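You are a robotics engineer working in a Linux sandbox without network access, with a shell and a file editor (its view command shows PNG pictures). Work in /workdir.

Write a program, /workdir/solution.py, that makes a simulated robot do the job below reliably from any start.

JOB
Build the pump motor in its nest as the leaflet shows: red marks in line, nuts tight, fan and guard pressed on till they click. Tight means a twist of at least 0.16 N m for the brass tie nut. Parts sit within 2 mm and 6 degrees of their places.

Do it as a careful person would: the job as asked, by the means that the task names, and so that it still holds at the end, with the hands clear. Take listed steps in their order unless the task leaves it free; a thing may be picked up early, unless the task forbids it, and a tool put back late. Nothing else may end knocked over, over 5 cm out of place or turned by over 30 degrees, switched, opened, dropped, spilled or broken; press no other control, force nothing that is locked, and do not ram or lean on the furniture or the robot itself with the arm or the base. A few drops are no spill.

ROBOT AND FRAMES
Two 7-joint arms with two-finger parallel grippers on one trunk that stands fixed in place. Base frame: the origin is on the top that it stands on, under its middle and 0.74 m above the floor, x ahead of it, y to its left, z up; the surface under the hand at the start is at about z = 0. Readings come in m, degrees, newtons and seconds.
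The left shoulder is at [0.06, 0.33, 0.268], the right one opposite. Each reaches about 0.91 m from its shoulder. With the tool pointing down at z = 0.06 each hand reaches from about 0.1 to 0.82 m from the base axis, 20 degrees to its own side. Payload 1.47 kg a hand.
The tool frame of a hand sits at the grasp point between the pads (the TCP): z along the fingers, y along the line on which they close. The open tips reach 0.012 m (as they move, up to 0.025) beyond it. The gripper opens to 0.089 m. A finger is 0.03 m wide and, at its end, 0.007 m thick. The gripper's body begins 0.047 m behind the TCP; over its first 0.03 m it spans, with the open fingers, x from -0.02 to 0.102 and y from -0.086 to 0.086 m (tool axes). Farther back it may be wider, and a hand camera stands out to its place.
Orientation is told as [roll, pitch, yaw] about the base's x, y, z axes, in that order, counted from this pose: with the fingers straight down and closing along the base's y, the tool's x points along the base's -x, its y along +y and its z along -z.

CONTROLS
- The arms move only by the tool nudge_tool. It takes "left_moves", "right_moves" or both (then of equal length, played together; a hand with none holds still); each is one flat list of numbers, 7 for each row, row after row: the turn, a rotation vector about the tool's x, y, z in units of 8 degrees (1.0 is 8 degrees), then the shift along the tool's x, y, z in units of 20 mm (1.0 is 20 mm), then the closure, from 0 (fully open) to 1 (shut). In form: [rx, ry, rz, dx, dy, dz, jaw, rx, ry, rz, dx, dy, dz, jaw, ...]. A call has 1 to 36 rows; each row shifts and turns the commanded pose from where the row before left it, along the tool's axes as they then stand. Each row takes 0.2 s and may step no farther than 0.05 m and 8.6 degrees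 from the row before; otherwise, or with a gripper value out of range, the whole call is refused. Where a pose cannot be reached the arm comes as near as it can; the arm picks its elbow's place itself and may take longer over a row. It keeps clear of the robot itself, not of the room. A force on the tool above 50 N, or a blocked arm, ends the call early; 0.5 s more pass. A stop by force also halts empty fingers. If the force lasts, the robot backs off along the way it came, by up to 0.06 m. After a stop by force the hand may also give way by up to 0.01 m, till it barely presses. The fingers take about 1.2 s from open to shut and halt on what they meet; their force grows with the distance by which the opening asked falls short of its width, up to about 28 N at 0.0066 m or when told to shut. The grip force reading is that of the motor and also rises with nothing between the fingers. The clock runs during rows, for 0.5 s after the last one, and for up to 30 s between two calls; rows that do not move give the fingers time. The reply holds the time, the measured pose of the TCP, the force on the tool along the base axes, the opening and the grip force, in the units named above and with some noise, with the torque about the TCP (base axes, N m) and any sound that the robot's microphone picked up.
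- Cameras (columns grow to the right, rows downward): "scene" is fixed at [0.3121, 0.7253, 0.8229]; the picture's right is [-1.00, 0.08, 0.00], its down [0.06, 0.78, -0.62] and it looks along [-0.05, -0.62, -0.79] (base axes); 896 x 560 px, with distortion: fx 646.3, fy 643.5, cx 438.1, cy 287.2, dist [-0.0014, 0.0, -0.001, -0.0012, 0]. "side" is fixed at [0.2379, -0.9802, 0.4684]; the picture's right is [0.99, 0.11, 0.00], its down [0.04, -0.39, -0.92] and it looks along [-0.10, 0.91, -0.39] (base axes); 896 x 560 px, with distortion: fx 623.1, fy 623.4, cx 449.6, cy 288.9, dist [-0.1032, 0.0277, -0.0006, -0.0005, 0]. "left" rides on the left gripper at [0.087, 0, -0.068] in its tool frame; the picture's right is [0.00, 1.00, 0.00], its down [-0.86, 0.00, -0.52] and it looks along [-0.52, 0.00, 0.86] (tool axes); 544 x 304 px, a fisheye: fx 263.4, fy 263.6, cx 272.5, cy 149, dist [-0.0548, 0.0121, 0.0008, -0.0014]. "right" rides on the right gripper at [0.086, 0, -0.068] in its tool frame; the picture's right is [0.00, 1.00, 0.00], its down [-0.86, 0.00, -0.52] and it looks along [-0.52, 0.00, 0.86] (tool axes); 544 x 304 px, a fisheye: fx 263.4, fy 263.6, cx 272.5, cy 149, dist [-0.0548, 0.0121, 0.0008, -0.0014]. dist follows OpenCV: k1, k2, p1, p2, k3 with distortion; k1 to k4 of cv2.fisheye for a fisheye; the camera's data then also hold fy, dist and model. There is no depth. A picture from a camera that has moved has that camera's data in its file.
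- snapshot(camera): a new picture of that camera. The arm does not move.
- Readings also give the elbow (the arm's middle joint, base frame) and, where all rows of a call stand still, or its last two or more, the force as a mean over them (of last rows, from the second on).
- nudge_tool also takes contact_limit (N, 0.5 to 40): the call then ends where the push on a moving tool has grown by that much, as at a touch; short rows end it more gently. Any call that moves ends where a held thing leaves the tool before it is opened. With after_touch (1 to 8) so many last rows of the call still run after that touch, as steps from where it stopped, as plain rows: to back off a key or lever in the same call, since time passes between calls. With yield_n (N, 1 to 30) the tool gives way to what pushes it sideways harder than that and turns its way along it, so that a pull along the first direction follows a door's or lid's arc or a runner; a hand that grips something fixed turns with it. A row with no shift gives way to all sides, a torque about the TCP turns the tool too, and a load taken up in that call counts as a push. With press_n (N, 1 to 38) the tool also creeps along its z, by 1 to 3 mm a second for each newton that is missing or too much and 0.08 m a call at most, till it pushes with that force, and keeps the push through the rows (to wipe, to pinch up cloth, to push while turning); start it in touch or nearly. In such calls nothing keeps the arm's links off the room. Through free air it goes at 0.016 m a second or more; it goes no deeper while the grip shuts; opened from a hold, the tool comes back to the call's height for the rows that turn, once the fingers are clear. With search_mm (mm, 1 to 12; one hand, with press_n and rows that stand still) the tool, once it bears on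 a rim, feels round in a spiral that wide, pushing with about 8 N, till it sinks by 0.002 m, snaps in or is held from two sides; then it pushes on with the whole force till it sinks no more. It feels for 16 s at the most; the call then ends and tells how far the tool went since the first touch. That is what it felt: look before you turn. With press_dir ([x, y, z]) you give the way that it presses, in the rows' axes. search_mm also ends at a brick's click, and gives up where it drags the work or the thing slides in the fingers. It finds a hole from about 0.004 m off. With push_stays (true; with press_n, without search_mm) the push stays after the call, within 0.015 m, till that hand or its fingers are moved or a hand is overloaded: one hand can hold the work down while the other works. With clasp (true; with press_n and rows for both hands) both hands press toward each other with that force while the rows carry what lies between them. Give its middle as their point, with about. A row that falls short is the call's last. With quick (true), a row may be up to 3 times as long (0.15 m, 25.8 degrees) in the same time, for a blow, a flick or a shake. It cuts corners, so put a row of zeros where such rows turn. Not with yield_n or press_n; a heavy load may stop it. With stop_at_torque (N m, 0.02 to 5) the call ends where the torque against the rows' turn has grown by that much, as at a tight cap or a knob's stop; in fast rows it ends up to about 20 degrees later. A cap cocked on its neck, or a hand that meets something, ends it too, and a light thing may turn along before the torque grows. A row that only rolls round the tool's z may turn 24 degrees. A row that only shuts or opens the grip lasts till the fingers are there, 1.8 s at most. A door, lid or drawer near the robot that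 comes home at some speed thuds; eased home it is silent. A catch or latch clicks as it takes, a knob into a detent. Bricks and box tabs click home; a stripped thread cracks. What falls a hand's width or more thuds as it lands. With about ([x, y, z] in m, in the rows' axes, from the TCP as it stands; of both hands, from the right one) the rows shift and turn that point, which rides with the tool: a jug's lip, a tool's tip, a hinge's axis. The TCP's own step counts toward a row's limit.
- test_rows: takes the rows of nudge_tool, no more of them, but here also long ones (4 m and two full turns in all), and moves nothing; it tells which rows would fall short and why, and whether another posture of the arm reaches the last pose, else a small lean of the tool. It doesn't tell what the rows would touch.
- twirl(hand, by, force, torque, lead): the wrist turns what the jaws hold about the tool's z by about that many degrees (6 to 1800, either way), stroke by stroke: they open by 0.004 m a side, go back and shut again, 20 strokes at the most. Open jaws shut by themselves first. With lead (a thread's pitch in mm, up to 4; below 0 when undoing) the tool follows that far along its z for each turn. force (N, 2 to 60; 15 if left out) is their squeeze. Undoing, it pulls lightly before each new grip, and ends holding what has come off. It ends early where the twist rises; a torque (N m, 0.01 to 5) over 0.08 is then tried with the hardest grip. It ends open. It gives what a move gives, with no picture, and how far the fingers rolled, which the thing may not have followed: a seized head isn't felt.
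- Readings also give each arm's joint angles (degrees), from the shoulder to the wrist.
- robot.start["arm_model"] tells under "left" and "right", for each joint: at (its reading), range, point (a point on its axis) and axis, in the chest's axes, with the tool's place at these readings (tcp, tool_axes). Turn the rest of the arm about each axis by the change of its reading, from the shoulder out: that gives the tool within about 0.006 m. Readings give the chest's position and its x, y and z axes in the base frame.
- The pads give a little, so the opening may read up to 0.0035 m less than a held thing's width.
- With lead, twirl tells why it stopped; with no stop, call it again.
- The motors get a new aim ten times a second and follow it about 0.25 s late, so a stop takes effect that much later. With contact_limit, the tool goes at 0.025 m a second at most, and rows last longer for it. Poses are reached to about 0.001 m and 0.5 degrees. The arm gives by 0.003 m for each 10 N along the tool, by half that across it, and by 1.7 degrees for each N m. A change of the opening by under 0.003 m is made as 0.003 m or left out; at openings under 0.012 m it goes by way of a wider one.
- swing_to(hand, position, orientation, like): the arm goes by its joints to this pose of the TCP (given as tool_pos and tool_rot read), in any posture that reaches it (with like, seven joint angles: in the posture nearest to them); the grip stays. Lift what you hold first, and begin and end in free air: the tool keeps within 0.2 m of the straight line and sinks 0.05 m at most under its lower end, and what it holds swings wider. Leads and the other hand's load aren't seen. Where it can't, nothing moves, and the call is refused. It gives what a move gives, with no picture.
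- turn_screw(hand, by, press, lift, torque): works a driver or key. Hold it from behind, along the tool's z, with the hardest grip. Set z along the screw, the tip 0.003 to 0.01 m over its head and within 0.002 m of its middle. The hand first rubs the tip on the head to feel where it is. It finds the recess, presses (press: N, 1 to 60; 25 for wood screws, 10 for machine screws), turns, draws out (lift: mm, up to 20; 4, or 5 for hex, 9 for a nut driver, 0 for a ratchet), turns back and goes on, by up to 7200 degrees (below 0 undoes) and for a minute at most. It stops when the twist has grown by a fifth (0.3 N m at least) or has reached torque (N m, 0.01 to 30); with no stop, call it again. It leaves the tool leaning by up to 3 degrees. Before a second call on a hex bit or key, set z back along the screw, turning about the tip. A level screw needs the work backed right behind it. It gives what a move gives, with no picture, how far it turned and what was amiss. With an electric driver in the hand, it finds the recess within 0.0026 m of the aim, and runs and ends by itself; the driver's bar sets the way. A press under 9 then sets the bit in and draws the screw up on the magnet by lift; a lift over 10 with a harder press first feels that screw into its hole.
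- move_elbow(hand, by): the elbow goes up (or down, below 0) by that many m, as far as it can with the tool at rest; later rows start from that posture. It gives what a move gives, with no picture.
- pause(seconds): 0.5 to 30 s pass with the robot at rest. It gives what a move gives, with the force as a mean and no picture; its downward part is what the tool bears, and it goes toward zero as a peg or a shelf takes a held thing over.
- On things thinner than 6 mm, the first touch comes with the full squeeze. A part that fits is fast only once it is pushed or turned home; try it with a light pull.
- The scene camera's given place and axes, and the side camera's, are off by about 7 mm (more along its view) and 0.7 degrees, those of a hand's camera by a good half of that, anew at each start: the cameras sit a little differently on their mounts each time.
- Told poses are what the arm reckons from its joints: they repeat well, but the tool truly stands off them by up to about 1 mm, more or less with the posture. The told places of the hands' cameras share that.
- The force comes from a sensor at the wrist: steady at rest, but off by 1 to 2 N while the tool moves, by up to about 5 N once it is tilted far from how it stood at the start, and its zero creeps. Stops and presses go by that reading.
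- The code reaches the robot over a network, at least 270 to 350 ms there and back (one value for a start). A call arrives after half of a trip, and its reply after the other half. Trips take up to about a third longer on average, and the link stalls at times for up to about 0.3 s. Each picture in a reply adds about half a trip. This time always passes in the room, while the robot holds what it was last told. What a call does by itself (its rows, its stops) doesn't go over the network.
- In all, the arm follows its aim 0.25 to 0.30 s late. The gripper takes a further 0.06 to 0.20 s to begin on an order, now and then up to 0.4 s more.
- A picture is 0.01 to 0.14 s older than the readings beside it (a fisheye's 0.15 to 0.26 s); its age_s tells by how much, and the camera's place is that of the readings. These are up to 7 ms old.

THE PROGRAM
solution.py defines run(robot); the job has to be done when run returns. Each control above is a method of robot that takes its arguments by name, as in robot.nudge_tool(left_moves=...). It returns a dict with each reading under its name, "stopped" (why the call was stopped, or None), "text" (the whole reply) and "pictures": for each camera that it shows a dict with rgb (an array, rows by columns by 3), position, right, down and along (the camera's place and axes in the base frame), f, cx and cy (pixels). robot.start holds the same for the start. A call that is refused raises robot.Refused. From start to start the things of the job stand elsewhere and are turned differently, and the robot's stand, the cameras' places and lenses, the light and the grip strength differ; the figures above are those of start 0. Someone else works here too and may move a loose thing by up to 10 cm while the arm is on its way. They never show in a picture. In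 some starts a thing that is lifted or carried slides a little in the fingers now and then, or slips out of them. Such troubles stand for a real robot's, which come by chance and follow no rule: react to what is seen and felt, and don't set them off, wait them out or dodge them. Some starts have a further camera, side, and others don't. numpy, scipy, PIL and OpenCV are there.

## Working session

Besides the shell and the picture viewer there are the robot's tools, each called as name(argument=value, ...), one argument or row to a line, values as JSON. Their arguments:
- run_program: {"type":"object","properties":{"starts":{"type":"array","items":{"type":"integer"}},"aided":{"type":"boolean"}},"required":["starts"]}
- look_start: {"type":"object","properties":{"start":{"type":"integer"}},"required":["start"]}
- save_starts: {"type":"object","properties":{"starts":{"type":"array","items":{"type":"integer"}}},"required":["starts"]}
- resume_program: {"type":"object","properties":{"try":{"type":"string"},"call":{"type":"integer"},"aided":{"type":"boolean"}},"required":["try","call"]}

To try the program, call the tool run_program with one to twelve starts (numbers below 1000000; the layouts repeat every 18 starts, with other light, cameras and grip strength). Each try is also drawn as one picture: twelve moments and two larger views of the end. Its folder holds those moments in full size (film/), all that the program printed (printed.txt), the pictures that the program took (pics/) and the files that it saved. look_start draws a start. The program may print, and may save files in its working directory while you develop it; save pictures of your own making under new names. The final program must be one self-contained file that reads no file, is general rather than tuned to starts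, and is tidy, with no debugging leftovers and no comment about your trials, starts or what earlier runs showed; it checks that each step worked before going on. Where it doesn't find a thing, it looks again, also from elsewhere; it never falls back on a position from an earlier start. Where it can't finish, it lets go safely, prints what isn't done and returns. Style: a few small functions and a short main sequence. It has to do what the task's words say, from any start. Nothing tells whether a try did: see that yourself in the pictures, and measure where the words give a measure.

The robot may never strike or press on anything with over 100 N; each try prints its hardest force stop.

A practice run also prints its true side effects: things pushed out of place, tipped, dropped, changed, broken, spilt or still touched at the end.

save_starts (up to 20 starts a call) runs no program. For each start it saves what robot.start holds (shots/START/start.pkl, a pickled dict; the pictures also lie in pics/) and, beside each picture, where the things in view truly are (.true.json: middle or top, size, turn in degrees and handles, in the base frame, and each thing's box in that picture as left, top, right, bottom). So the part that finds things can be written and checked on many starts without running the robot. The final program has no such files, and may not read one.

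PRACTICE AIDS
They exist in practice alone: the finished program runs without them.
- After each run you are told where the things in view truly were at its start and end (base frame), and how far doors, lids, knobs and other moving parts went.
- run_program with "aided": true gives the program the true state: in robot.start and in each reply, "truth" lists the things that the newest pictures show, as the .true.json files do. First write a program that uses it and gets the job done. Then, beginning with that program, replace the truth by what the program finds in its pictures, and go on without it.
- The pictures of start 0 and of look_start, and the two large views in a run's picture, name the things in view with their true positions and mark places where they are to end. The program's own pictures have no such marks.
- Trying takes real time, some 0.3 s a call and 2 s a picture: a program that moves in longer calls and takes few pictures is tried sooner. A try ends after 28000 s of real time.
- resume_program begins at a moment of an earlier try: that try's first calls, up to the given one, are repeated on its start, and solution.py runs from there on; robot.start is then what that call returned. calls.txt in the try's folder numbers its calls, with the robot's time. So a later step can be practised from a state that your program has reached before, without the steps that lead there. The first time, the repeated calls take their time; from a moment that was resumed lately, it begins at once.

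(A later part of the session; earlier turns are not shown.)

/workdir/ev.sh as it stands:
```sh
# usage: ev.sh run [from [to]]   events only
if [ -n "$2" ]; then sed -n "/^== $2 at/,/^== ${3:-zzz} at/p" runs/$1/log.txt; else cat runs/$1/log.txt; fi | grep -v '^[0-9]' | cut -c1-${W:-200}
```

run_program(
  starts=[55,56,57,58,59,60,62,63,65,70],
  aided=true,
)

```text
start 55: the program ran to its end; ended at 2521 s after 1109 calls; force stops 0; side effects: none; picture: runs/017_start55/film.png
truly, at the start (base frame, m): end shield middle [0.136, -0.109, 0.039], turned 138.0 degrees; black-sealed bearing middle [0.39, -0.119, 0.004], turned -132.0 degrees; black-sealed bearing middle [0.273, -0.042, 0.004], turned -135.0 degrees; small stator middle [0.232, 0.218, 0.023], turned -81.0 degrees; small rotor middle [0.09, -0.22, 0.053], turned -150.0 degrees; brass spacer middle [0.096, 0.184, 0.008], turned 104.0 degrees; flanged crankcase middle [0.24, -0.274, 0.023], turned -82.0 degrees; weighted eccentric middle [0.232, -0.509, 0.008], turned -56.0 degrees; red-sealed bearing middle [0.106, -0.566, 0.004], turned 89.0 degrees; piston rod middle [0.355, -0.32, 0.01], turned -93.0 degrees; blue collar middle [0.421, -0.437, 0.005], turned -86.0 degrees; brass tie nut middle [0.427, -0.675, 0.007], turned -150.0 degrees; brass tie nut middle [0.366, -0.181, 0.007], turned -158.0 degrees; white fan middle [0.369, 0.277, 0.007], turned 91.0 degrees; four-legged guard middle [0.469, 0.138, 0.033], turned 179.0 degrees; pump motor leaflet middle [0.582, -0.22, 0.133], turned -89.0 degrees
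truly, at the end (base frame, m): end shield middle [0.254, -0.159, 0.049], turned -90.0 degrees; black-sealed bearing middle [0.255, -0.159, 0.079], turned -60.0 degrees; black-sealed bearing middle [0.254, -0.16, 0.025], turned -60.0 degrees; small stator middle [0.253, -0.159, 0.041], turned -22.0 degrees; small rotor middle [0.255, -0.159, 0.07], turned 138.0 degrees; brass spacer middle [0.255, -0.159, 0.064], turned -134.0 degrees; flanged crankcase middle [0.254, -0.15, 0.076], turned -90.0 degrees; weighted eccentric middle [0.258, -0.161, 0.091], turned -28.0 degrees; red-sealed bearing middle [0.24, 0.021, 0.004], turned -90.0 degrees; piston rod middle [0.355, -0.32, 0.01], turned -93.0 degrees; blue collar middle [0.421, -0.437, 0.005], turned -86.0 degrees; brass tie nut middle [0.298, -0.159, 0.084], turned -67.0 degrees; brass tie nut middle [0.211, -0.159, 0.092], turned 7.0 degrees; white fan middle [0.369, 0.277, 0.007], turned 91.0 degrees; four-legged guard middle [0.469, 0.138, 0.033], turned 179.0 degrees; silver outlet head middle [0.255, 0.74, 0.011], turned -90.0 degrees
Trying again: the left hand can't bring the crankcase over the motor.
Trying again: the red-sealed bearing stuck 4 mm short of its seat.
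Trying again: the red-sealed bearing stuck 3 mm short of its seat.
Trying again: the red-sealed bearing stuck 4 mm short of its seat.
Trying again: the red-sealed bearing stuck 3 mm short of its seat.
Trying again: the red-sealed bearing stuck 3 mm short of its seat.
Trying again: the red-sealed bearing stuck 3 mm short of its seat.
Trying again: the red-sealed bearing stuck 3 mm short of its seat.
Trying again: the red-sealed bearing stuck 3 mm short of its seat.
Trying again: the red-sealed bearing stuck 3 mm short of its seat.
Trying again: the red-sealed bearing stuck 3 mm short of its seat.
Trying again: the red-sealed bearing stuck 4 mm short of its seat.
Trying again: the red-sealed bearing stuck 3 mm short of its seat.
Trying again: the red-sealed bearing stuck 3 mm short of its seat.
Trying again: the red-sealed bearing stuck 3 mm short of its seat.
STOPPED the red-sealed bearing can't be handled 10

start 56: the program ran to its end; ended at 370 s after 199 calls; force stops 0; side effects: mo shield is still touched; picture: runs/017_start56/film.png
truly, at the start (base frame, m): end shield middle [0.219, 0.424, 0.039], turned -44.0 degrees; black-sealed bearing middle [0.156, 0.274, 0.004], turned -114.0 degrees; black-sealed bearing middle [0.493, 0.315, 0.004], turned 54.0 degrees; small stator middle [0.366, 0.289, 0.023], turned -164.0 degrees; small rotor middle [0.448, 0.21, 0.057], turned -178.0 degrees; brass spacer middle [0.505, 0.516, 0.008], turned -146.0 degrees; flanged crankcase middle [0.199, 0.172, 0.023], turned -132.0 degrees; weighted eccentric middle [0.358, 0.056, 0.008], turned 92.0 degrees; red-sealed bearing middle [0.258, 0.074, 0.004], turned -129.0 degrees; piston rod middle [0.17, -0.053, 0.01], turned -81.0 degrees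; blue collar middle [0.062, 0.086, 0.005], turned -173.0 degrees; brass tie nut middle [0.413, 0.116, 0.007], turned -59.0 degrees; brass tie nut middle [0.208, 0.009, 0.007], turned -165.0 degrees; white fan middle [0.712, 0.522, 0.007], turned -96.0 degrees; four-legged guard middle [0.382, 0.452, 0.033], turned 28.0 degrees; pump motor leaflet middle [0.543, 0.011, 0.133], turned -131.0 degrees
truly, at the end (base frame, m): end shield middle [-0.06, 0.14, 0.177], turned 148.0 degrees; black-sealed bearing middle [0.156, 0.274, 0.004], turned -114.0 degrees; black-sealed bearing middle [0.493, 0.315, 0.004], turned 54.0 degrees; small stator middle [0.366, 0.289, 0.023], turned -164.0 degrees; small rotor middle [0.448, 0.21, 0.057], turned -178.0 degrees; brass spacer middle [0.505, 0.516, 0.008], turned -146.0 degrees; flanged crankcase middle [0.199, 0.172, 0.023], turned -132.0 degrees; weighted eccentric middle [0.358, 0.056, 0.008], turned 92.0 degrees; red-sealed bearing middle [0.258, 0.074, 0.004], turned -129.0 degrees; piston rod middle [0.17, -0.053, 0.01], turned -81.0 degrees; blue collar middle [0.062, 0.086, 0.005], turned -173.0 degrees; brass tie nut middle [0.413, 0.116, 0.007], turned -59.0 degrees; brass tie nut middle [0.208, 0.009, 0.007], turned -165.0 degrees; white fan middle [0.712, 0.522, 0.007], turned -96.0 degrees; four-legged guard middle [0.382, 0.452, 0.033], turned 28.0 degrees; pump motor leaflet middle [0.543, 0.011, 0.133], turned -131.0 degrees
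STOPPED there is no bare spot for the end shield 0
The hands are not clear: there is no bare spot for the end shield.

start 57: the program ran to its end; ended at 324 s after 181 calls; force stops 0; side effects: mo shield is still touched; picture: runs/017_start57/film.png
truly, at the start (base frame, m): end shield middle [0.368, 0.327, 0.039], turned -176.0 degrees; black-sealed bearing middle [0.376, 0.145, 0.004], turned 99.0 degrees; black-sealed bearing middle [0.655, 0.389, 0.004], turned -173.0 degrees; small stator middle [0.737, 0.464, 0.023], turned 129.0 degrees; small rotor middle [0.446, 0.113, 0.053], turned -39.0 degrees; brass spacer middle [0.464, 0.379, 0.008], turned -27.0 degrees; flanged crankcase middle [0.163, 0.048, 0.023], turned 159.0 degrees; weighted eccentric middle [0.084, 0.207, 0.008], turned -139.0 degrees; red-sealed bearing middle [-0.037, 0.19, 0.004], turned 101.0 degrees; piston rod middle [0.084, -0.15, 0.012], turned -61.0 degrees; blue collar middle [0.121, -0.055, 0.005], turned 106.0 degrees; brass tie nut middle [0.146, 0.359, 0.007], turned 14.0 degrees; brass tie nut middle [0.026, 0.144, 0.007], turned 150.0 degrees; white fan middle [0.419, 0.591, 0.007], turned 99.0 degrees; four-legged guard middle [0.532, 0.427, 0.033], turned -45.0 degrees; pump motor leaflet middle [0.473, -0.058, 0.133], turned -134.0 degrees
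truly, at the end (base frame, m): end shield middle [-0.211, 0.049, 0.178], turned -14.0 degrees; black-sealed bearing middle [0.376, 0.145, 0.004], turned 99.0 degrees; black-sealed bearing middle [0.655, 0.389, 0.004], turned -173.0 degrees; small stator middle [0.737, 0.464, 0.023], turned 129.0 degrees; small rotor middle [0.446, 0.113, 0.053], turned -39.0 degrees; brass spacer middle [0.464, 0.379, 0.008], turned -27.0 degrees; flanged crankcase middle [0.163, 0.048, 0.023], turned 159.0 degrees; weighted eccentric middle [0.084, 0.207, 0.008], turned -139.0 degrees; red-sealed bearing middle [-0.037, 0.19, 0.004], turned 101.0 degrees; piston rod middle [0.084, -0.15, 0.012], turned -61.0 degrees; blue collar middle [0.121, -0.055, 0.005], turned 106.0 degrees; brass tie nut middle [0.146, 0.359, 0.007], turned 14.0 degrees; brass tie nut middle [0.026, 0.144, 0.007], turned 150.0 degrees; white fan middle [0.419, 0.591, 0.007], turned 99.0 degrees; four-legged guard middle [0.532, 0.427, 0.033], turned -45.0 degrees; pump motor leaflet middle [0.473, -0.058, 0.133], turned -134.0 degrees
STOPPED there is no bare spot for the end shield 0
The hands are not clear: there is no bare spot for the end shield.

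start 58: the program ran to its end; ended at 1612 s after 736 calls; force stops 0; side effects: mo rod is still touched; picture: runs/017_start58/film.png
truly, at the start (base frame, m): end shield middle [0.341, 0.565, 0.039], turned -8.0 degrees; black-sealed bearing middle [0.24, 0.511, 0.004], turned 180.0 degrees; black-sealed bearing middle [0.293, 0.157, 0.004], turned -77.0 degrees; small stator middle [0.235, 0.314, 0.023], turned -102.0 degrees; small rotor middle [0.308, 0.34, 0.053], turned -55.0 degrees; brass spacer middle [0.033, 0.429, 0.008], turned -3.0 degrees; flanged crankcase middle [0.051, -0.126, 0.023], turned 153.0 degrees; weighted eccentric middle [0.189, 0.026, 0.015], turned -120.0 degrees; red-sealed bearing middle [0.317, -0.029, 0.004], turned -120.0 degrees; piston rod middle [0.265, -0.302, 0.011], turned 10.0 degrees; blue collar middle [0.182, -0.329, 0.005], turned 11.0 degrees; brass tie nut middle [0.203, 0.218, 0.007], turned -10.0 degrees; brass tie nut middle [0.092, 0.077, 0.007], turned -152.0 degrees; white fan middle [0.325, 0.452, 0.007], turned 69.0 degrees; four-legged guard middle [0.011, 0.179, 0.033], turned -53.0 degrees; pump motor leaflet middle [0.539, 0.096, 0.133], turned -74.0 degrees
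truly, at the end (base frame, m): end shield middle [0.205, 0.089, 0.049], turned -90.0 degrees; black-sealed bearing middle [0.205, 0.089, 0.025], turned 142.0 degrees; black-sealed bearing middle [0.206, 0.09, 0.077], turned -50.0 degrees; small stator middle [0.205, 0.089, 0.041], turned -55.0 degrees; small rotor middle [0.206, 0.09, 0.07], turned -89.0 degrees; brass spacer middle [0.206, 0.089, 0.064], turned -142.0 degrees; flanged crankcase middle [0.206, 0.099, 0.075], turned -90.0 degrees; weighted eccentric middle [0.206, 0.086, 0.089], turned -79.0 degrees; red-sealed bearing middle [0.205, 0.093, 0.093], turned -89.0 degrees; piston rod middle [0.47, -0.403, 0.111], turned 170.0 degrees; blue collar middle [0.182, -0.329, 0.005], turned 11.0 degrees; brass tie nut middle [0.161, 0.089, 0.088], turned 58.0 degrees; brass tie nut middle [0.249, 0.09, 0.084], turned -85.0 degrees; white fan middle [0.325, 0.452, 0.007], turned 69.0 degrees; four-legged guard middle [0.011, 0.179, 0.033], turned -53.0 degrees
Trying again: the fingers didn't close on the piston rod.
Trying again: the fingers didn't close on the piston rod.
Trying again: the fingers didn't close on the piston rod.
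STOPPED there is no bare spot for the piston rod 11
The hands are not clear: there is no bare spot for the piston rod.

start 59: the program ran to its end; ended at 322 s after 183 calls; force stops 0; side effects: mo shield is still touched; picture: runs/017_start59/film.png
truly, at the start (base frame, m): end shield middle [0.29, 0.414, 0.039], turned -111.0 degrees; black-sealed bearing middle [0.453, 0.487, 0.004], turned -10.0 degrees; black-sealed bearing middle [0.516, 0.584, 0.004], turned -6.0 degrees; small stator middle [0.649, 0.541, 0.023], turned -151.0 degrees; small rotor middle [0.663, 0.365, 0.053], turned -151.0 degrees; brass spacer middle [0.371, 0.294, 0.008], turned 173.0 degrees; flanged crankcase middle [0.012, 0.151, 0.023], turned -151.0 degrees; weighted eccentric middle [0.133, -0.176, 0.008], turned -106.0 degrees; red-sealed bearing middle [0.221, 0.331, 0.004], turned 177.0 degrees; piston rod middle [0.261, -0.014, 0.01], turned -160.0 degrees; blue collar middle [0.162, -0.118, 0.005], turned -153.0 degrees; brass tie nut middle [0.039, -0.18, 0.007], turned 146.0 degrees; brass tie nut middle [0.205, 0.151, 0.007], turned -114.0 degrees; white fan middle [0.413, 0.148, 0.007], turned 20.0 degrees; four-legged guard middle [0.569, 0.329, 0.033], turned -69.0 degrees; pump motor leaflet middle [0.542, 0.025, 0.133], turned -132.0 degrees
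truly, at the end (base frame, m): end shield middle [-0.12, 0.14, 0.178], turned 137.0 degrees; black-sealed bearing middle [0.453, 0.487, 0.004], turned -10.0 degrees; black-sealed bearing middle [0.516, 0.584, 0.004], turned -6.0 degrees; small stator middle [0.649, 0.541, 0.023], turned -151.0 degrees; small rotor middle [0.663, 0.365, 0.053], turned -151.0 degrees; brass spacer middle [0.371, 0.294, 0.008], turned 173.0 degrees; flanged crankcase middle [0.012, 0.151, 0.023], turned -151.0 degrees; weighted eccentric middle [0.133, -0.176, 0.008], turned -106.0 degrees; red-sealed bearing middle [0.221, 0.331, 0.004], turned 177.0 degrees; piston rod middle [0.261, -0.014, 0.01], turned -160.0 degrees; blue collar middle [0.162, -0.118, 0.005], turned -153.0 degrees; brass tie nut middle [0.039, -0.18, 0.007], turned 146.0 degrees; brass tie nut middle [0.205, 0.151, 0.007], turned -114.0 degrees; white fan middle [0.413, 0.148, 0.007], turned 20.0 degrees; four-legged guard middle [0.569, 0.329, 0.033], turned -69.0 degrees; pump motor leaflet middle [0.542, 0.025, 0.133], turned -132.0 degrees
STOPPED there is no bare spot for the end shield 0
The hands are not clear: there is no bare spot for the end shield.

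start 60: the program ran to its end; ended at 1310 s after 610 calls; force stops 0; side effects: none; picture: runs/017_start60/film.png
truly, at the start (base frame, m): end shield middle [0.386, -0.185, 0.039], turned 148.0 degrees; black-sealed bearing middle [0.193, 0.216, 0.004], turned -19.0 degrees; black-sealed bearing middle [0.137, 0.006, 0.004], turned 131.0 degrees; small stator middle [0.229, 0.062, 0.023], turned -173.0 degrees; small rotor middle [0.288, -0.266, 0.053], turned -180.0 degrees; brass spacer middle [0.301, 0.306, 0.008], turned 55.0 degrees; flanged crankcase middle [0.029, -0.155, 0.023], turned 73.0 degrees; weighted eccentric middle [0.204, -0.44, 0.008], turned -85.0 degrees; red-sealed bearing middle [0.146, -0.223, 0.004], turned -26.0 degrees; piston rod middle [0.301, -0.371, 0.01], turned -7.0 degrees; blue collar middle [0.223, -0.309, 0.005], turned -65.0 degrees; brass tie nut middle [0.234, -0.597, 0.007], turned -121.0 degrees; brass tie nut middle [0.449, -0.296, 0.007], turned -75.0 degrees; white fan middle [0.319, 0.155, 0.007], turned -73.0 degrees; four-legged guard middle [0.443, 0.329, 0.033], turned -122.0 degrees; pump motor leaflet middle [0.595, -0.046, 0.133], turned -82.0 degrees
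truly, at the end (base frame, m): end shield middle [0.255, -0.11, 0.049], turned 88.0 degrees; black-sealed bearing middle [0.255, -0.11, 0.025], turned -95.0 degrees; black-sealed bearing middle [0.255, -0.11, 0.077], turned 118.0 degrees; small stator middle [0.254, -0.11, 0.041], turned 131.0 degrees; small rotor middle [0.255, -0.11, 0.07], turned -154.0 degrees; brass spacer middle [0.255, -0.11, 0.064], turned 8.0 degrees; flanged crankcase middle [0.256, -0.1, 0.075], turned -92.0 degrees; weighted eccentric middle [0.255, -0.114, 0.089], turned -92.0 degrees; red-sealed bearing middle [0.146, -0.223, 0.004], turned -26.0 degrees; piston rod middle [0.301, -0.371, 0.01], turned -7.0 degrees; blue collar middle [0.223, -0.309, 0.005], turned -65.0 degrees; brass tie nut middle [0.299, -0.111, 0.084], turned 90.0 degrees; brass tie nut middle [0.211, -0.109, 0.089], turned -153.0 degrees; white fan middle [0.319, 0.155, 0.007], turned -73.0 degrees; four-legged guard middle [0.443, 0.329, 0.033], turned -122.0 degrees; silver outlet head middle [0.255, 0.79, 0.011], turned -90.0 degrees
Trying again: the stator is not where it was.
STOPPED no hand can get at the red-sealed bearing 10

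start 62: the program ran to its end; ended at 1068 s after 484 calls; force stops 0; side effects: none; picture: runs/017_start62/film.png
truly, at the start (base frame, m): end shield middle [0.092, 0.183, 0.039], turned -161.0 degrees; black-sealed bearing middle [0.167, 0.019, 0.004], turned -26.0 degrees; black-sealed bearing middle [0.361, -0.175, 0.004], turned 166.0 degrees; small stator middle [0.298, 0.105, 0.023], turned -16.0 degrees; small rotor middle [0.365, 0.119, 0.053], turned -180.0 degrees; brass spacer middle [0.286, 0.191, 0.008], turned -171.0 degrees; flanged crankcase middle [0.092, -0.559, 0.023], turned -145.0 degrees; weighted eccentric middle [0.386, -0.408, 0.008], turned -108.0 degrees; red-sealed bearing middle [0.155, -0.068, 0.004], turned -161.0 degrees; piston rod middle [0.224, -0.609, 0.01], turned 99.0 degrees; blue collar middle [0.28, -0.351, 0.005], turned -21.0 degrees; brass tie nut middle [0.154, -0.272, 0.007], turned 87.0 degrees; brass tie nut middle [0.365, -0.219, 0.007], turned -176.0 degrees; white fan middle [0.227, 0.271, 0.007], turned 10.0 degrees; four-legged guard middle [0.369, 0.241, 0.033], turned 155.0 degrees; pump motor leaflet middle [0.585, -0.176, 0.133], turned -100.0 degrees
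truly, at the end (base frame, m): end shield middle [0.255, -0.16, 0.049], turned -92.0 degrees; black-sealed bearing middle [0.255, -0.16, 0.025], turned 15.0 degrees; black-sealed bearing middle [0.361, -0.175, 0.004], turned 166.0 degrees; small stator middle [0.255, -0.16, 0.041], turned 25.0 degrees; small rotor middle [0.256, -0.16, 0.07], turned 134.0 degrees; brass spacer middle [0.255, -0.16, 0.064], turned 142.0 degrees; flanged crankcase middle [0.256, -0.151, 0.075], turned -92.0 degrees; weighted eccentric middle [0.386, -0.408, 0.008], turned -108.0 degrees; red-sealed bearing middle [0.155, -0.068, 0.004], turned -161.0 degrees; piston rod middle [0.224, -0.609, 0.01], turned 99.0 degrees; blue collar middle [0.28, -0.351, 0.005], turned -21.0 degrees; brass tie nut middle [0.154, -0.272, 0.007], turned 87.0 degrees; brass tie nut middle [0.299, -0.162, 0.084], turned -97.0 degrees; white fan middle [0.227, 0.271, 0.007], turned 10.0 degrees; four-legged guard middle [0.369, 0.241, 0.033], turned 155.0 degrees
Trying again: the fingers didn't close on the black-sealed bearing.
Trying again: the black-sealed bearing is not where it was.
STOPPED no hand can get at the brass tie nut 7

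start 63: the program ran to its end; ended at 1723 s after 793 calls; force stops 0; side effects: none; picture: runs/017_start63/film.png
truly, at the start (base frame, m): end shield middle [0.125, 0.118, 0.039], turned -14.0 degrees; black-sealed bearing middle [0.223, 0.411, 0.004], turned -39.0 degrees; black-sealed bearing middle [0.138, 0.244, 0.004], turned -28.0 degrees; small stator middle [0.37, 0.494, 0.023], turned 75.0 degrees; small rotor middle [0.431, 0.294, 0.053], turned -74.0 degrees; brass spacer middle [0.316, 0.259, 0.008], turned 50.0 degrees; flanged crankcase middle [0.14, -0.036, 0.023], turned -80.0 degrees; weighted eccentric middle [0.243, -0.206, 0.008], turned -29.0 degrees; red-sealed bearing middle [0.367, 0.058, 0.004], turned -167.0 degrees; piston rod middle [0.019, -0.153, 0.01], turned 131.0 degrees; blue collar middle [0.389, -0.426, 0.005], turned -120.0 degrees; brass tie nut middle [0.396, -0.077, 0.007], turned 75.0 degrees; brass tie nut middle [0.345, -0.187, 0.007], turned -44.0 degrees; white fan middle [0.223, 0.259, 0.007], turned 101.0 degrees; four-legged guard middle [0.251, 0.158, 0.033], turned -129.0 degrees; pump motor leaflet middle [0.594, 0.028, 0.133], turned -87.0 degrees
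truly, at the end (base frame, m): end shield middle [0.255, 0.041, 0.049], turned -89.0 degrees; black-sealed bearing middle [0.256, 0.041, 0.077], turned -134.0 degrees; black-sealed bearing middle [0.254, 0.041, 0.025], turned -59.0 degrees; small stator middle [0.255, 0.041, 0.041], turned 57.0 degrees; small rotor middle [0.256, 0.041, 0.07], turned -107.0 degrees; brass spacer middle [0.256, 0.041, 0.064], turned 32.0 degrees; flanged crankcase middle [0.256, 0.05, 0.075], turned -90.0 degrees; weighted eccentric middle [0.257, 0.038, 0.089], turned -86.0 degrees; red-sealed bearing middle [0.257, 0.045, 0.093], turned 179.0 degrees; piston rod middle [0.256, 0.064, 0.093], turned -90.0 degrees; blue collar middle [0.257, 0.041, 0.102], turned -41.0 degrees; brass tie nut middle [0.299, 0.041, 0.084], turned -137.0 degrees; brass tie nut middle [0.211, 0.04, 0.088], turned -69.0 degrees; white fan middle [0.257, 0.041, 0.114], turned 86.0 degrees; four-legged guard middle [0.257, 0.041, 0.108], turned -88.0 degrees; electric cross screwdriver middle [0.261, -1.06, 0.159], turned -90.0 degrees
Trying again: the fingers didn't close on the black-sealed bearing.
Trying again: the stator slid in the fingers.
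Trying again: the piston rod slipped out of the fingers.
Trying again: the guard lies otherwise than it seemed.
built

start 65: the program ran to its end; ended at 1138 s after 581 calls; force stops 0; side effects: none; picture: runs/017_start65/film.png
truly, at the start (base frame, m): end shield middle [0.0, 0.485, 0.039], turned -152.0 degrees; black-sealed bearing middle [0.306, 0.444, 0.004], turned 137.0 degrees; black-sealed bearing middle [0.043, 0.151, 0.004], turned -49.0 degrees; small stator middle [0.162, 0.511, 0.023], turned -160.0 degrees; small rotor middle [0.372, 0.386, 0.053], turned 160.0 degrees; brass spacer middle [-0.038, 0.241, 0.008], turned -90.0 degrees; flanged crankcase middle [0.347, 0.15, 0.023], turned 12.0 degrees; weighted eccentric middle [0.293, -0.215, 0.009], turned -123.0 degrees; red-sealed bearing middle [0.243, 0.067, 0.004], turned 160.0 degrees; piston rod middle [0.111, -0.095, 0.01], turned -132.0 degrees; blue collar middle [0.36, -0.083, 0.005], turned 159.0 degrees; brass tie nut middle [0.033, 0.243, 0.007], turned -141.0 degrees; brass tie nut middle [0.158, 0.037, 0.007], turned -139.0 degrees; white fan middle [0.292, 0.67, 0.007], turned -86.0 degrees; four-legged guard middle [0.214, 0.369, 0.033], turned 114.0 degrees; pump motor leaflet middle [0.542, 0.275, 0.133], turned -84.0 degrees
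truly, at the end (base frame, m): end shield middle [0.205, 0.19, 0.049], turned -90.0 degrees; black-sealed bearing middle [0.306, 0.444, 0.004], turned 137.0 degrees; small stator middle [0.205, 0.19, 0.041], turned 35.0 degrees; small rotor middle [0.205, 0.19, 0.07], turned 130.0 degrees; brass spacer middle [0.205, 0.191, 0.064], turned -76.0 degrees; flanged crankcase middle [0.205, 0.199, 0.074], turned -90.0 degrees; weighted eccentric middle [0.293, -0.215, 0.009], turned -123.0 degrees; red-sealed bearing middle [0.243, 0.067, 0.004], turned 160.0 degrees; piston rod middle [0.111, -0.095, 0.01], turned -132.0 degrees; blue collar middle [0.36, -0.083, 0.005], turned 159.0 degrees; brass tie nut middle [0.033, 0.243, 0.007], turned -141.0 degrees; brass tie nut middle [0.158, 0.037, 0.007], turned -139.0 degrees; white fan middle [0.292, 0.67, 0.007], turned -86.0 degrees; four-legged guard middle [0.214, 0.369, 0.033], turned 114.0 degrees; electric cross screwdriver middle [0.211, -0.91, 0.159], turned -90.0 degrees; way bar (green end pushed in: it drives in; red: o middle [0.215, -0.91, 0.108], slid to -0.005 (shut -0.005, open 0.005)
truly, parts that move: way bar (green end pushed in: it drives in; red: o slides from -5 (shut) to 5 (open) mm: -5 at the start, -5 to -5 on the way, -5 at the end
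Trying again: the fingers didn't close on the black-sealed bearing.
Trying again: the black-sealed bearing slipped out of the fingers.
STOPPED no hand can get at the brass tie nut 6

start 70: the program ran to its end; ended at 1735 s after 787 calls; force stops 0; side effects: none; picture: runs/017_start70/film.png
truly, at the start (base frame, m): end shield middle [0.17, 0.074, 0.039], turned 134.0 degrees; black-sealed bearing middle [0.382, -0.148, 0.004], turned -106.0 degrees; black-sealed bearing middle [0.028, -0.132, 0.004], turned -35.0 degrees; small stator middle [0.13, 0.193, 0.023], turned 79.0 degrees; small rotor middle [-0.089, -0.059, 0.053], turned 135.0 degrees; brass spacer middle [-0.085, 0.045, 0.008], turned 114.0 degrees; flanged crankcase middle [0.379, -0.426, 0.023], turned -56.0 degrees; weighted eccentric middle [0.44, -0.187, 0.018], turned -46.0 degrees; red-sealed bearing middle [0.312, -0.575, 0.004], turned 63.0 degrees; piston rod middle [0.587, -0.592, 0.01], turned 138.0 degrees; blue collar middle [0.333, -0.331, 0.005], turned 143.0 degrees; brass tie nut middle [0.425, -0.18, 0.007], turned 52.0 degrees; brass tie nut middle [0.503, -0.35, 0.007], turned -165.0 degrees; white fan middle [0.106, -0.214, 0.007], turned 172.0 degrees; four-legged guard middle [-0.023, 0.117, 0.033], turned 109.0 degrees; pump motor leaflet middle [0.508, -0.005, 0.133], turned -41.0 degrees
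truly, at the end (base frame, m): end shield middle [0.294, -0.216, 0.049], turned 136.0 degrees; black-sealed bearing middle [0.294, -0.217, 0.078], turned -104.0 degrees; small stator middle [0.293, -0.217, 0.041], turned 113.0 degrees; small rotor middle [0.294, -0.217, 0.07], turned 90.0 degrees; brass spacer middle [0.294, -0.217, 0.064], turned 131.0 degrees; flanged crankcase middle [0.288, -0.21, 0.075], turned -44.0 degrees; weighted eccentric middle [-0.175, -0.01, 0.008], turned 23.0 degrees; red-sealed bearing middle [0.312, -0.575, 0.004], turned 63.0 degrees; piston rod middle [0.587, -0.592, 0.01], turned 138.0 degrees; blue collar middle [0.333, -0.331, 0.005], turned 143.0 degrees; brass tie nut middle [0.325, -0.185, 0.084], turned 110.0 degrees; brass tie nut middle [0.263, -0.248, 0.09], turned 163.0 degrees; white fan middle [0.106, -0.214, 0.007], turned 172.0 degrees; four-legged guard middle [-0.023, 0.117, 0.033], turned 109.0 degrees; pump motor leaflet middle [0.508, -0.005, 0.133], turned -41.0 degrees
Trying again: the fingers didn't close on the black-sealed bearing.
Trying again: the fingers didn't close on the black-sealed bearing.
STOPPED no hand can get at the eccentric 9
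```

```bash
cd /workdir
grep -h "twirl" runs/017_start{55,63,60}/log.txt | cut -c1-330
```

```text
466 938.2 twirl r by=1800 force=15 torque=0.24 lead=1.0 p[298.9 -158.2 109.8] r[-0.7 -0.1 14.8] F[0.08 -0.02 -0.48] g31.7  fingers rolled: 1110.0 | strokes: 7
467 998.5 twirl r by=1800 force=15 torque=0.24 lead=1.0 p[299.0 -158.1 108.3] r[-0.5 0.1 14.3] F[-0.4 0.05 -0.64] g31.7  fingers rolled: 900.0 | strokes: 6
468 1063.6 twirl r by=1800 force=15 torque=0.24 lead=1.0 p[298.2 -160.3 106.3] r[0.4 1.1 143.5] F[-0.37 -0.1 -0.49] g30.7  fingers rolled: 442.0 | strokes: 7
469 1079.9 twirl r by=1800 force=15 torque=0.24 lead=1.0 p[297.9 -161.4 105.8] r[0.5 1.2 141.2] F[-0.33 -0.27 -0.47] g31.7  fingers rolled: 55.0 | strokes: 2 | stopped: the twist at the wrist rose to the torque asked for
499 1185.0 twirl r by=1800 force=15 torque=0.24 lead=1.0 p[209.8 -158.0 119.8] r[-0.6 0.5 22.4] F[-0.46 -0.13 -0.56] g31.7  fingers rolled: 1100.0 | strokes: 7
500 1251.1 twirl r by=1800 force=15 torque=0.24 lead=1.0 p[209.8 -157.7 120.6] r[-0.6 0.2 21.6] F[-0.7 -0.08 -0.6] g31.7  fingers rolled: 900.0 | strokes: 6
501 1321.7 twirl r by=1800 force=15 torque=0.24 lead=1.0 p[209.9 -157.4 123.8] r[0.1 -0.1 -159.5] F[-0.89 0.37 0.79] g0.0  fingers rolled: 720.0 | strokes: 5 | stopped: the grip shut on nothing
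460 912.8 twirl r by=1800 force=15 torque=0.24 lead=1.0 p[300.2 39.6 109.4] r[0.2 0.7 80.4] F[0.71 -0.26 -0.28] g31.6  fingers rolled: 1060.0 | strokes: 7
461 973.4 twirl r by=1800 force=15 torque=0.24 lead=1.0 p[300.4 39.8 106.3] r[0.7 0.5 90.4] F[0.34 -0.19 -0.5] g31.6  fingers rolled: 890.0 | strokes: 6
462 1022.8 twirl r by=1800 force=15 torque=0.24 lead=1.0 p[299.9 38.4 104.5] r[-0.2 -1.1 -157.8] F[0.39 -0.11 -0.46] g31.6  fingers rolled: 389.0 | strokes: 5 | stopped: it turns too hard, or the strokes slip, at about 0.22 N m
491 1125.3 twirl r by=1800 force=15 torque=0.24 lead=1.0 p[211.3 41.4 111.2] r[-0.6 -0.5 -166.5] F[0.41 -0.36 -0.35] g31.6  fingers rolled: 765.0 | strokes: 7
492 1177.5 twirl r by=1800 force=15 torque=0.24 lead=1.0 p[210.7 41.7 108.9] r[0.1 0.2 -1.1] F[0.39 -0.28 -0.58] g31.6  fingers rolled: 360.0 | strokes: 7 | stopped: the twist at the wrist rose to the torque asked for
417 825.0 twirl r by=1800 force=15 torque=0.24 lead=1.0 p[300.0 -110.3 109.5] r[0.1 0.2 23.7] F[-0.32 -0.37 0.63] g32.0  fingers rolled: 1100.0 | strokes: 7
418 885.2 twirl r by=1800 force=15 torque=0.24 lead=1.0 p[299.9 -110.7 107.7] r[0.6 0.0 23.0] F[-0.37 0.15 0.36] g32.0  fingers rolled: 900.0 | strokes: 6
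419 943.0 twirl r by=1800 force=15 torque=0.24 lead=1.0 p[298.5 -111.8 105.5] r[-0.3 -0.5 -170.0] F[-0.22 -0.05 0.38] g31.6  fingers rolled: 408.0 | strokes: 7 | stopped: the twist at the wrist rose to the torque asked for
448 1053.7 twirl r by=1800 force=15 torque=0.24 lead=1.0 p[210.9 -108.6 112.1] r[0.4 -0.2 -168.7] F[0.16 -0.32 0.47] g31.6  fingers rolled: 733.0 | strokes: 9 | stopped: it turns too hard, or the strokes slip, at about 0.18 N m
```

```bash
cd /workdir; for s in 55 58 60 63 70; do echo $s; sh ev.sh 017_start$s | W=400 grep "SEATED \(crank\|nut\)" | sed 's/.*TRUE//' ; grep "SEATED \(crank\|nut\)" runs/017_start$s/log.txt | sed 's/.*; space/space/' ; done 2>&1 | grep -v "^ shiel" | cut -c1-250; sed -n '/^== s7 at/,/^== s8 at/p' runs/017_start63/log.txt | tail -22 | cut -c1-250
```

```text
55
space -0.9,0.3 z56 y178 t0; crank -0.9,-0.7 z51 y-1 t0
space 0.8,0.8 z56 y177 t0; crank 0.8,0.5 z48 y-2 t5; nut 3.1,43.8 z77 y12 t0
space -0.3,-0.5 z56 y-178 t0; crank -0.3,0.3 z48 y0 t6; nut 0.8,43.5 z77 y14 t0; nut -0.3,-43.5 z84 y93 t6
58
space -0.1,2.3 z56 y-76 t0; crank -2.1,2.5 z51 y1 t0
space 0.3,-0.1 z56 y-79 t0; crank 0.3,0.5 z49 y-3 t3; nut 3.4,43.8 z77 y-0 t0
space 0.1,-1.2 z56 y-75 t0; crank -0.9,-0.3 z50 y0 t3; nut -0.1,-45.2 z81 y147 t0; nut -0.7,42.8 z77 y3 t0
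60
space 0.7,0.4 z56 y103 t0; crank -0.3,0.2 z51 y1 t0
space 0.6,-0.2 z56 y98 t0; crank 0.6,0.5 z49 y-1 t4; nut 1.5,43.9 z77 y-180 t0
space 0.7,-0.2 z56 y100 t0; crank -0.3,-0.5 z49 y-0 t3; nut 0.3,43.8 z77 y-178 t0; nut 1.0,-44.2 z82 y-61 t0
63
space 0.6,0.0 z56 y94 t0; crank -0.4,-1.0 z51 y-0 t0
space 0.2,0.9 z56 y97 t0; crank 0.2,0.6 z49 y-2 t3; nut 2.4,43.9 z77 y-53 t0
space -0.5,-0.8 z56 y101 t0; crank -0.5,-0.3 z50 y-2 t2; nut 0.4,43.2 z77 y-50 t0; nut -1.3,-44.9 z81 y18 t0
70
space -0.2,-1.1 z56 y175 t0; crank -0.4,-0.4 z51 y0 t0
space -0.3,-0.1 z56 y176 t0; crank -0.5,0.2 z49 y-3 t5; nut 1.9,44.5 z77 y152 t0
space -0.3,0.4 z56 y178 t0; crank -0.5,0.6 z49 y-0 t4; nut 0.5,44.3 z77 y155 t0; nut 0.3,-43.5 z83 y-152 t0
484 snap right linenut
485 1055.4 nudge r contact=10 p[211.2 40.7 173.8] r[-0.2 -0.5 -119.5] F[0.6 0.2 -0.9] g20.8  
486 1056.5 nudge r  p[211.1 40.5 173.8] r[-0.2 -0.5 -119.5] F[0.28 0.02 -1.02] g20.8  
487 snap right linenut
LOAD [-0.9  0.   0.1] nut [210.0 40.3 144.3] y15 t0 ERR -1.0,-0.7,0.3
MOTOR 0.45 [ 0.8 -0.7] -2.0
MOTOR 0.40 [ 0.7 -0.7] -1.6
HOME [212.9  40.7 108.5]
488 1060.7 nudge r contact=4 p[212.3 40.3 122.0] r[-0.4 0.0 -121.4] F[0.83 -0.08 -0.95] g20.8  
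489 1062.1 nudge r contact=4 p[213.3 40.9 120.9] r[0.0 -0.8 -121.5] F[0.29 0.16 -0.67] g20.8  
490 1064.8 nudge r contact=4 p[212.0 41.5 113.8] r[-0.2 -0.2 -121.4] F[0.0 0.0 0.1] g20.8  stopped in row 9 (right hand): the force on the tool changed by as much as was asked; the commanded pose now lies on the row's line, as far along as the tool g
491 1125.3 twirl r by=1800 force=15 torque=0.24 lead=1.0 p[211.3 41.4 111.2] r[-0.6 -0.5 -166.5] F[0.41 -0.36 -0.35] g31.6  fingers rolled: 765.0 | strokes: 7
492 1177.5 twirl r by=1800 force=15 torque=0.24 lead=1.0 p[210.7 41.7 108.9] r[0.1 0.2 -1.1] F[0.39 -0.28 -0.58] g31.6  fingers rolled: 360.0 | strokes: 7 | stopped: the twist at the wrist rose to the torque asked for
493 1178.6 nudge r  p[210.7 41.7 108.9] r[0.1 0.2 -1.1] F[0.35 -0.25 -0.55] g31.6  
494 1180.6 nudge r  p[213.2 41.0 174.5] r[0.1 0.2 -1.1] F[0.7 -0.4 -0.3] g31.6  
495 1181.6 nudge r  p[210.9 39.8 173.0] r[0.1 0.2 -1.1] F[0.4 0.2 -0.8] g31.6  
496 1183.1 nudge r  p[188.7 1.6 173.7] r[0.1 0.2 -1.1] F[0.7 -0.4 -0.8] g31.6  
497 1184.3 nudge r  p[188.8 2.0 173.8] r[0.1 0.2 -1.1] F[0.84 -0.26 -0.71] g31.6  
498 snap right seatnut
MOTOR 0.33 [-1.4  0.1] -1.0
SEATED nut False TRUE shiel -0.5,-0.8 z10 y-1 t0; black -0.5,-0.8 z21 y31 t0; stato -0.5,-0.8 z18 y145 t0; rotor -0.5,-0.8 z17 y-38 t0; space -0.5,-0.8 z56 y101 t0; crank -0.5,-0.3 z50 y-2 t2; nut 0.4,43.2 z77 y-50 t0; nut -1.3,-44.9 z81 y18 t0
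== s8 at call 498 cpu 55
```

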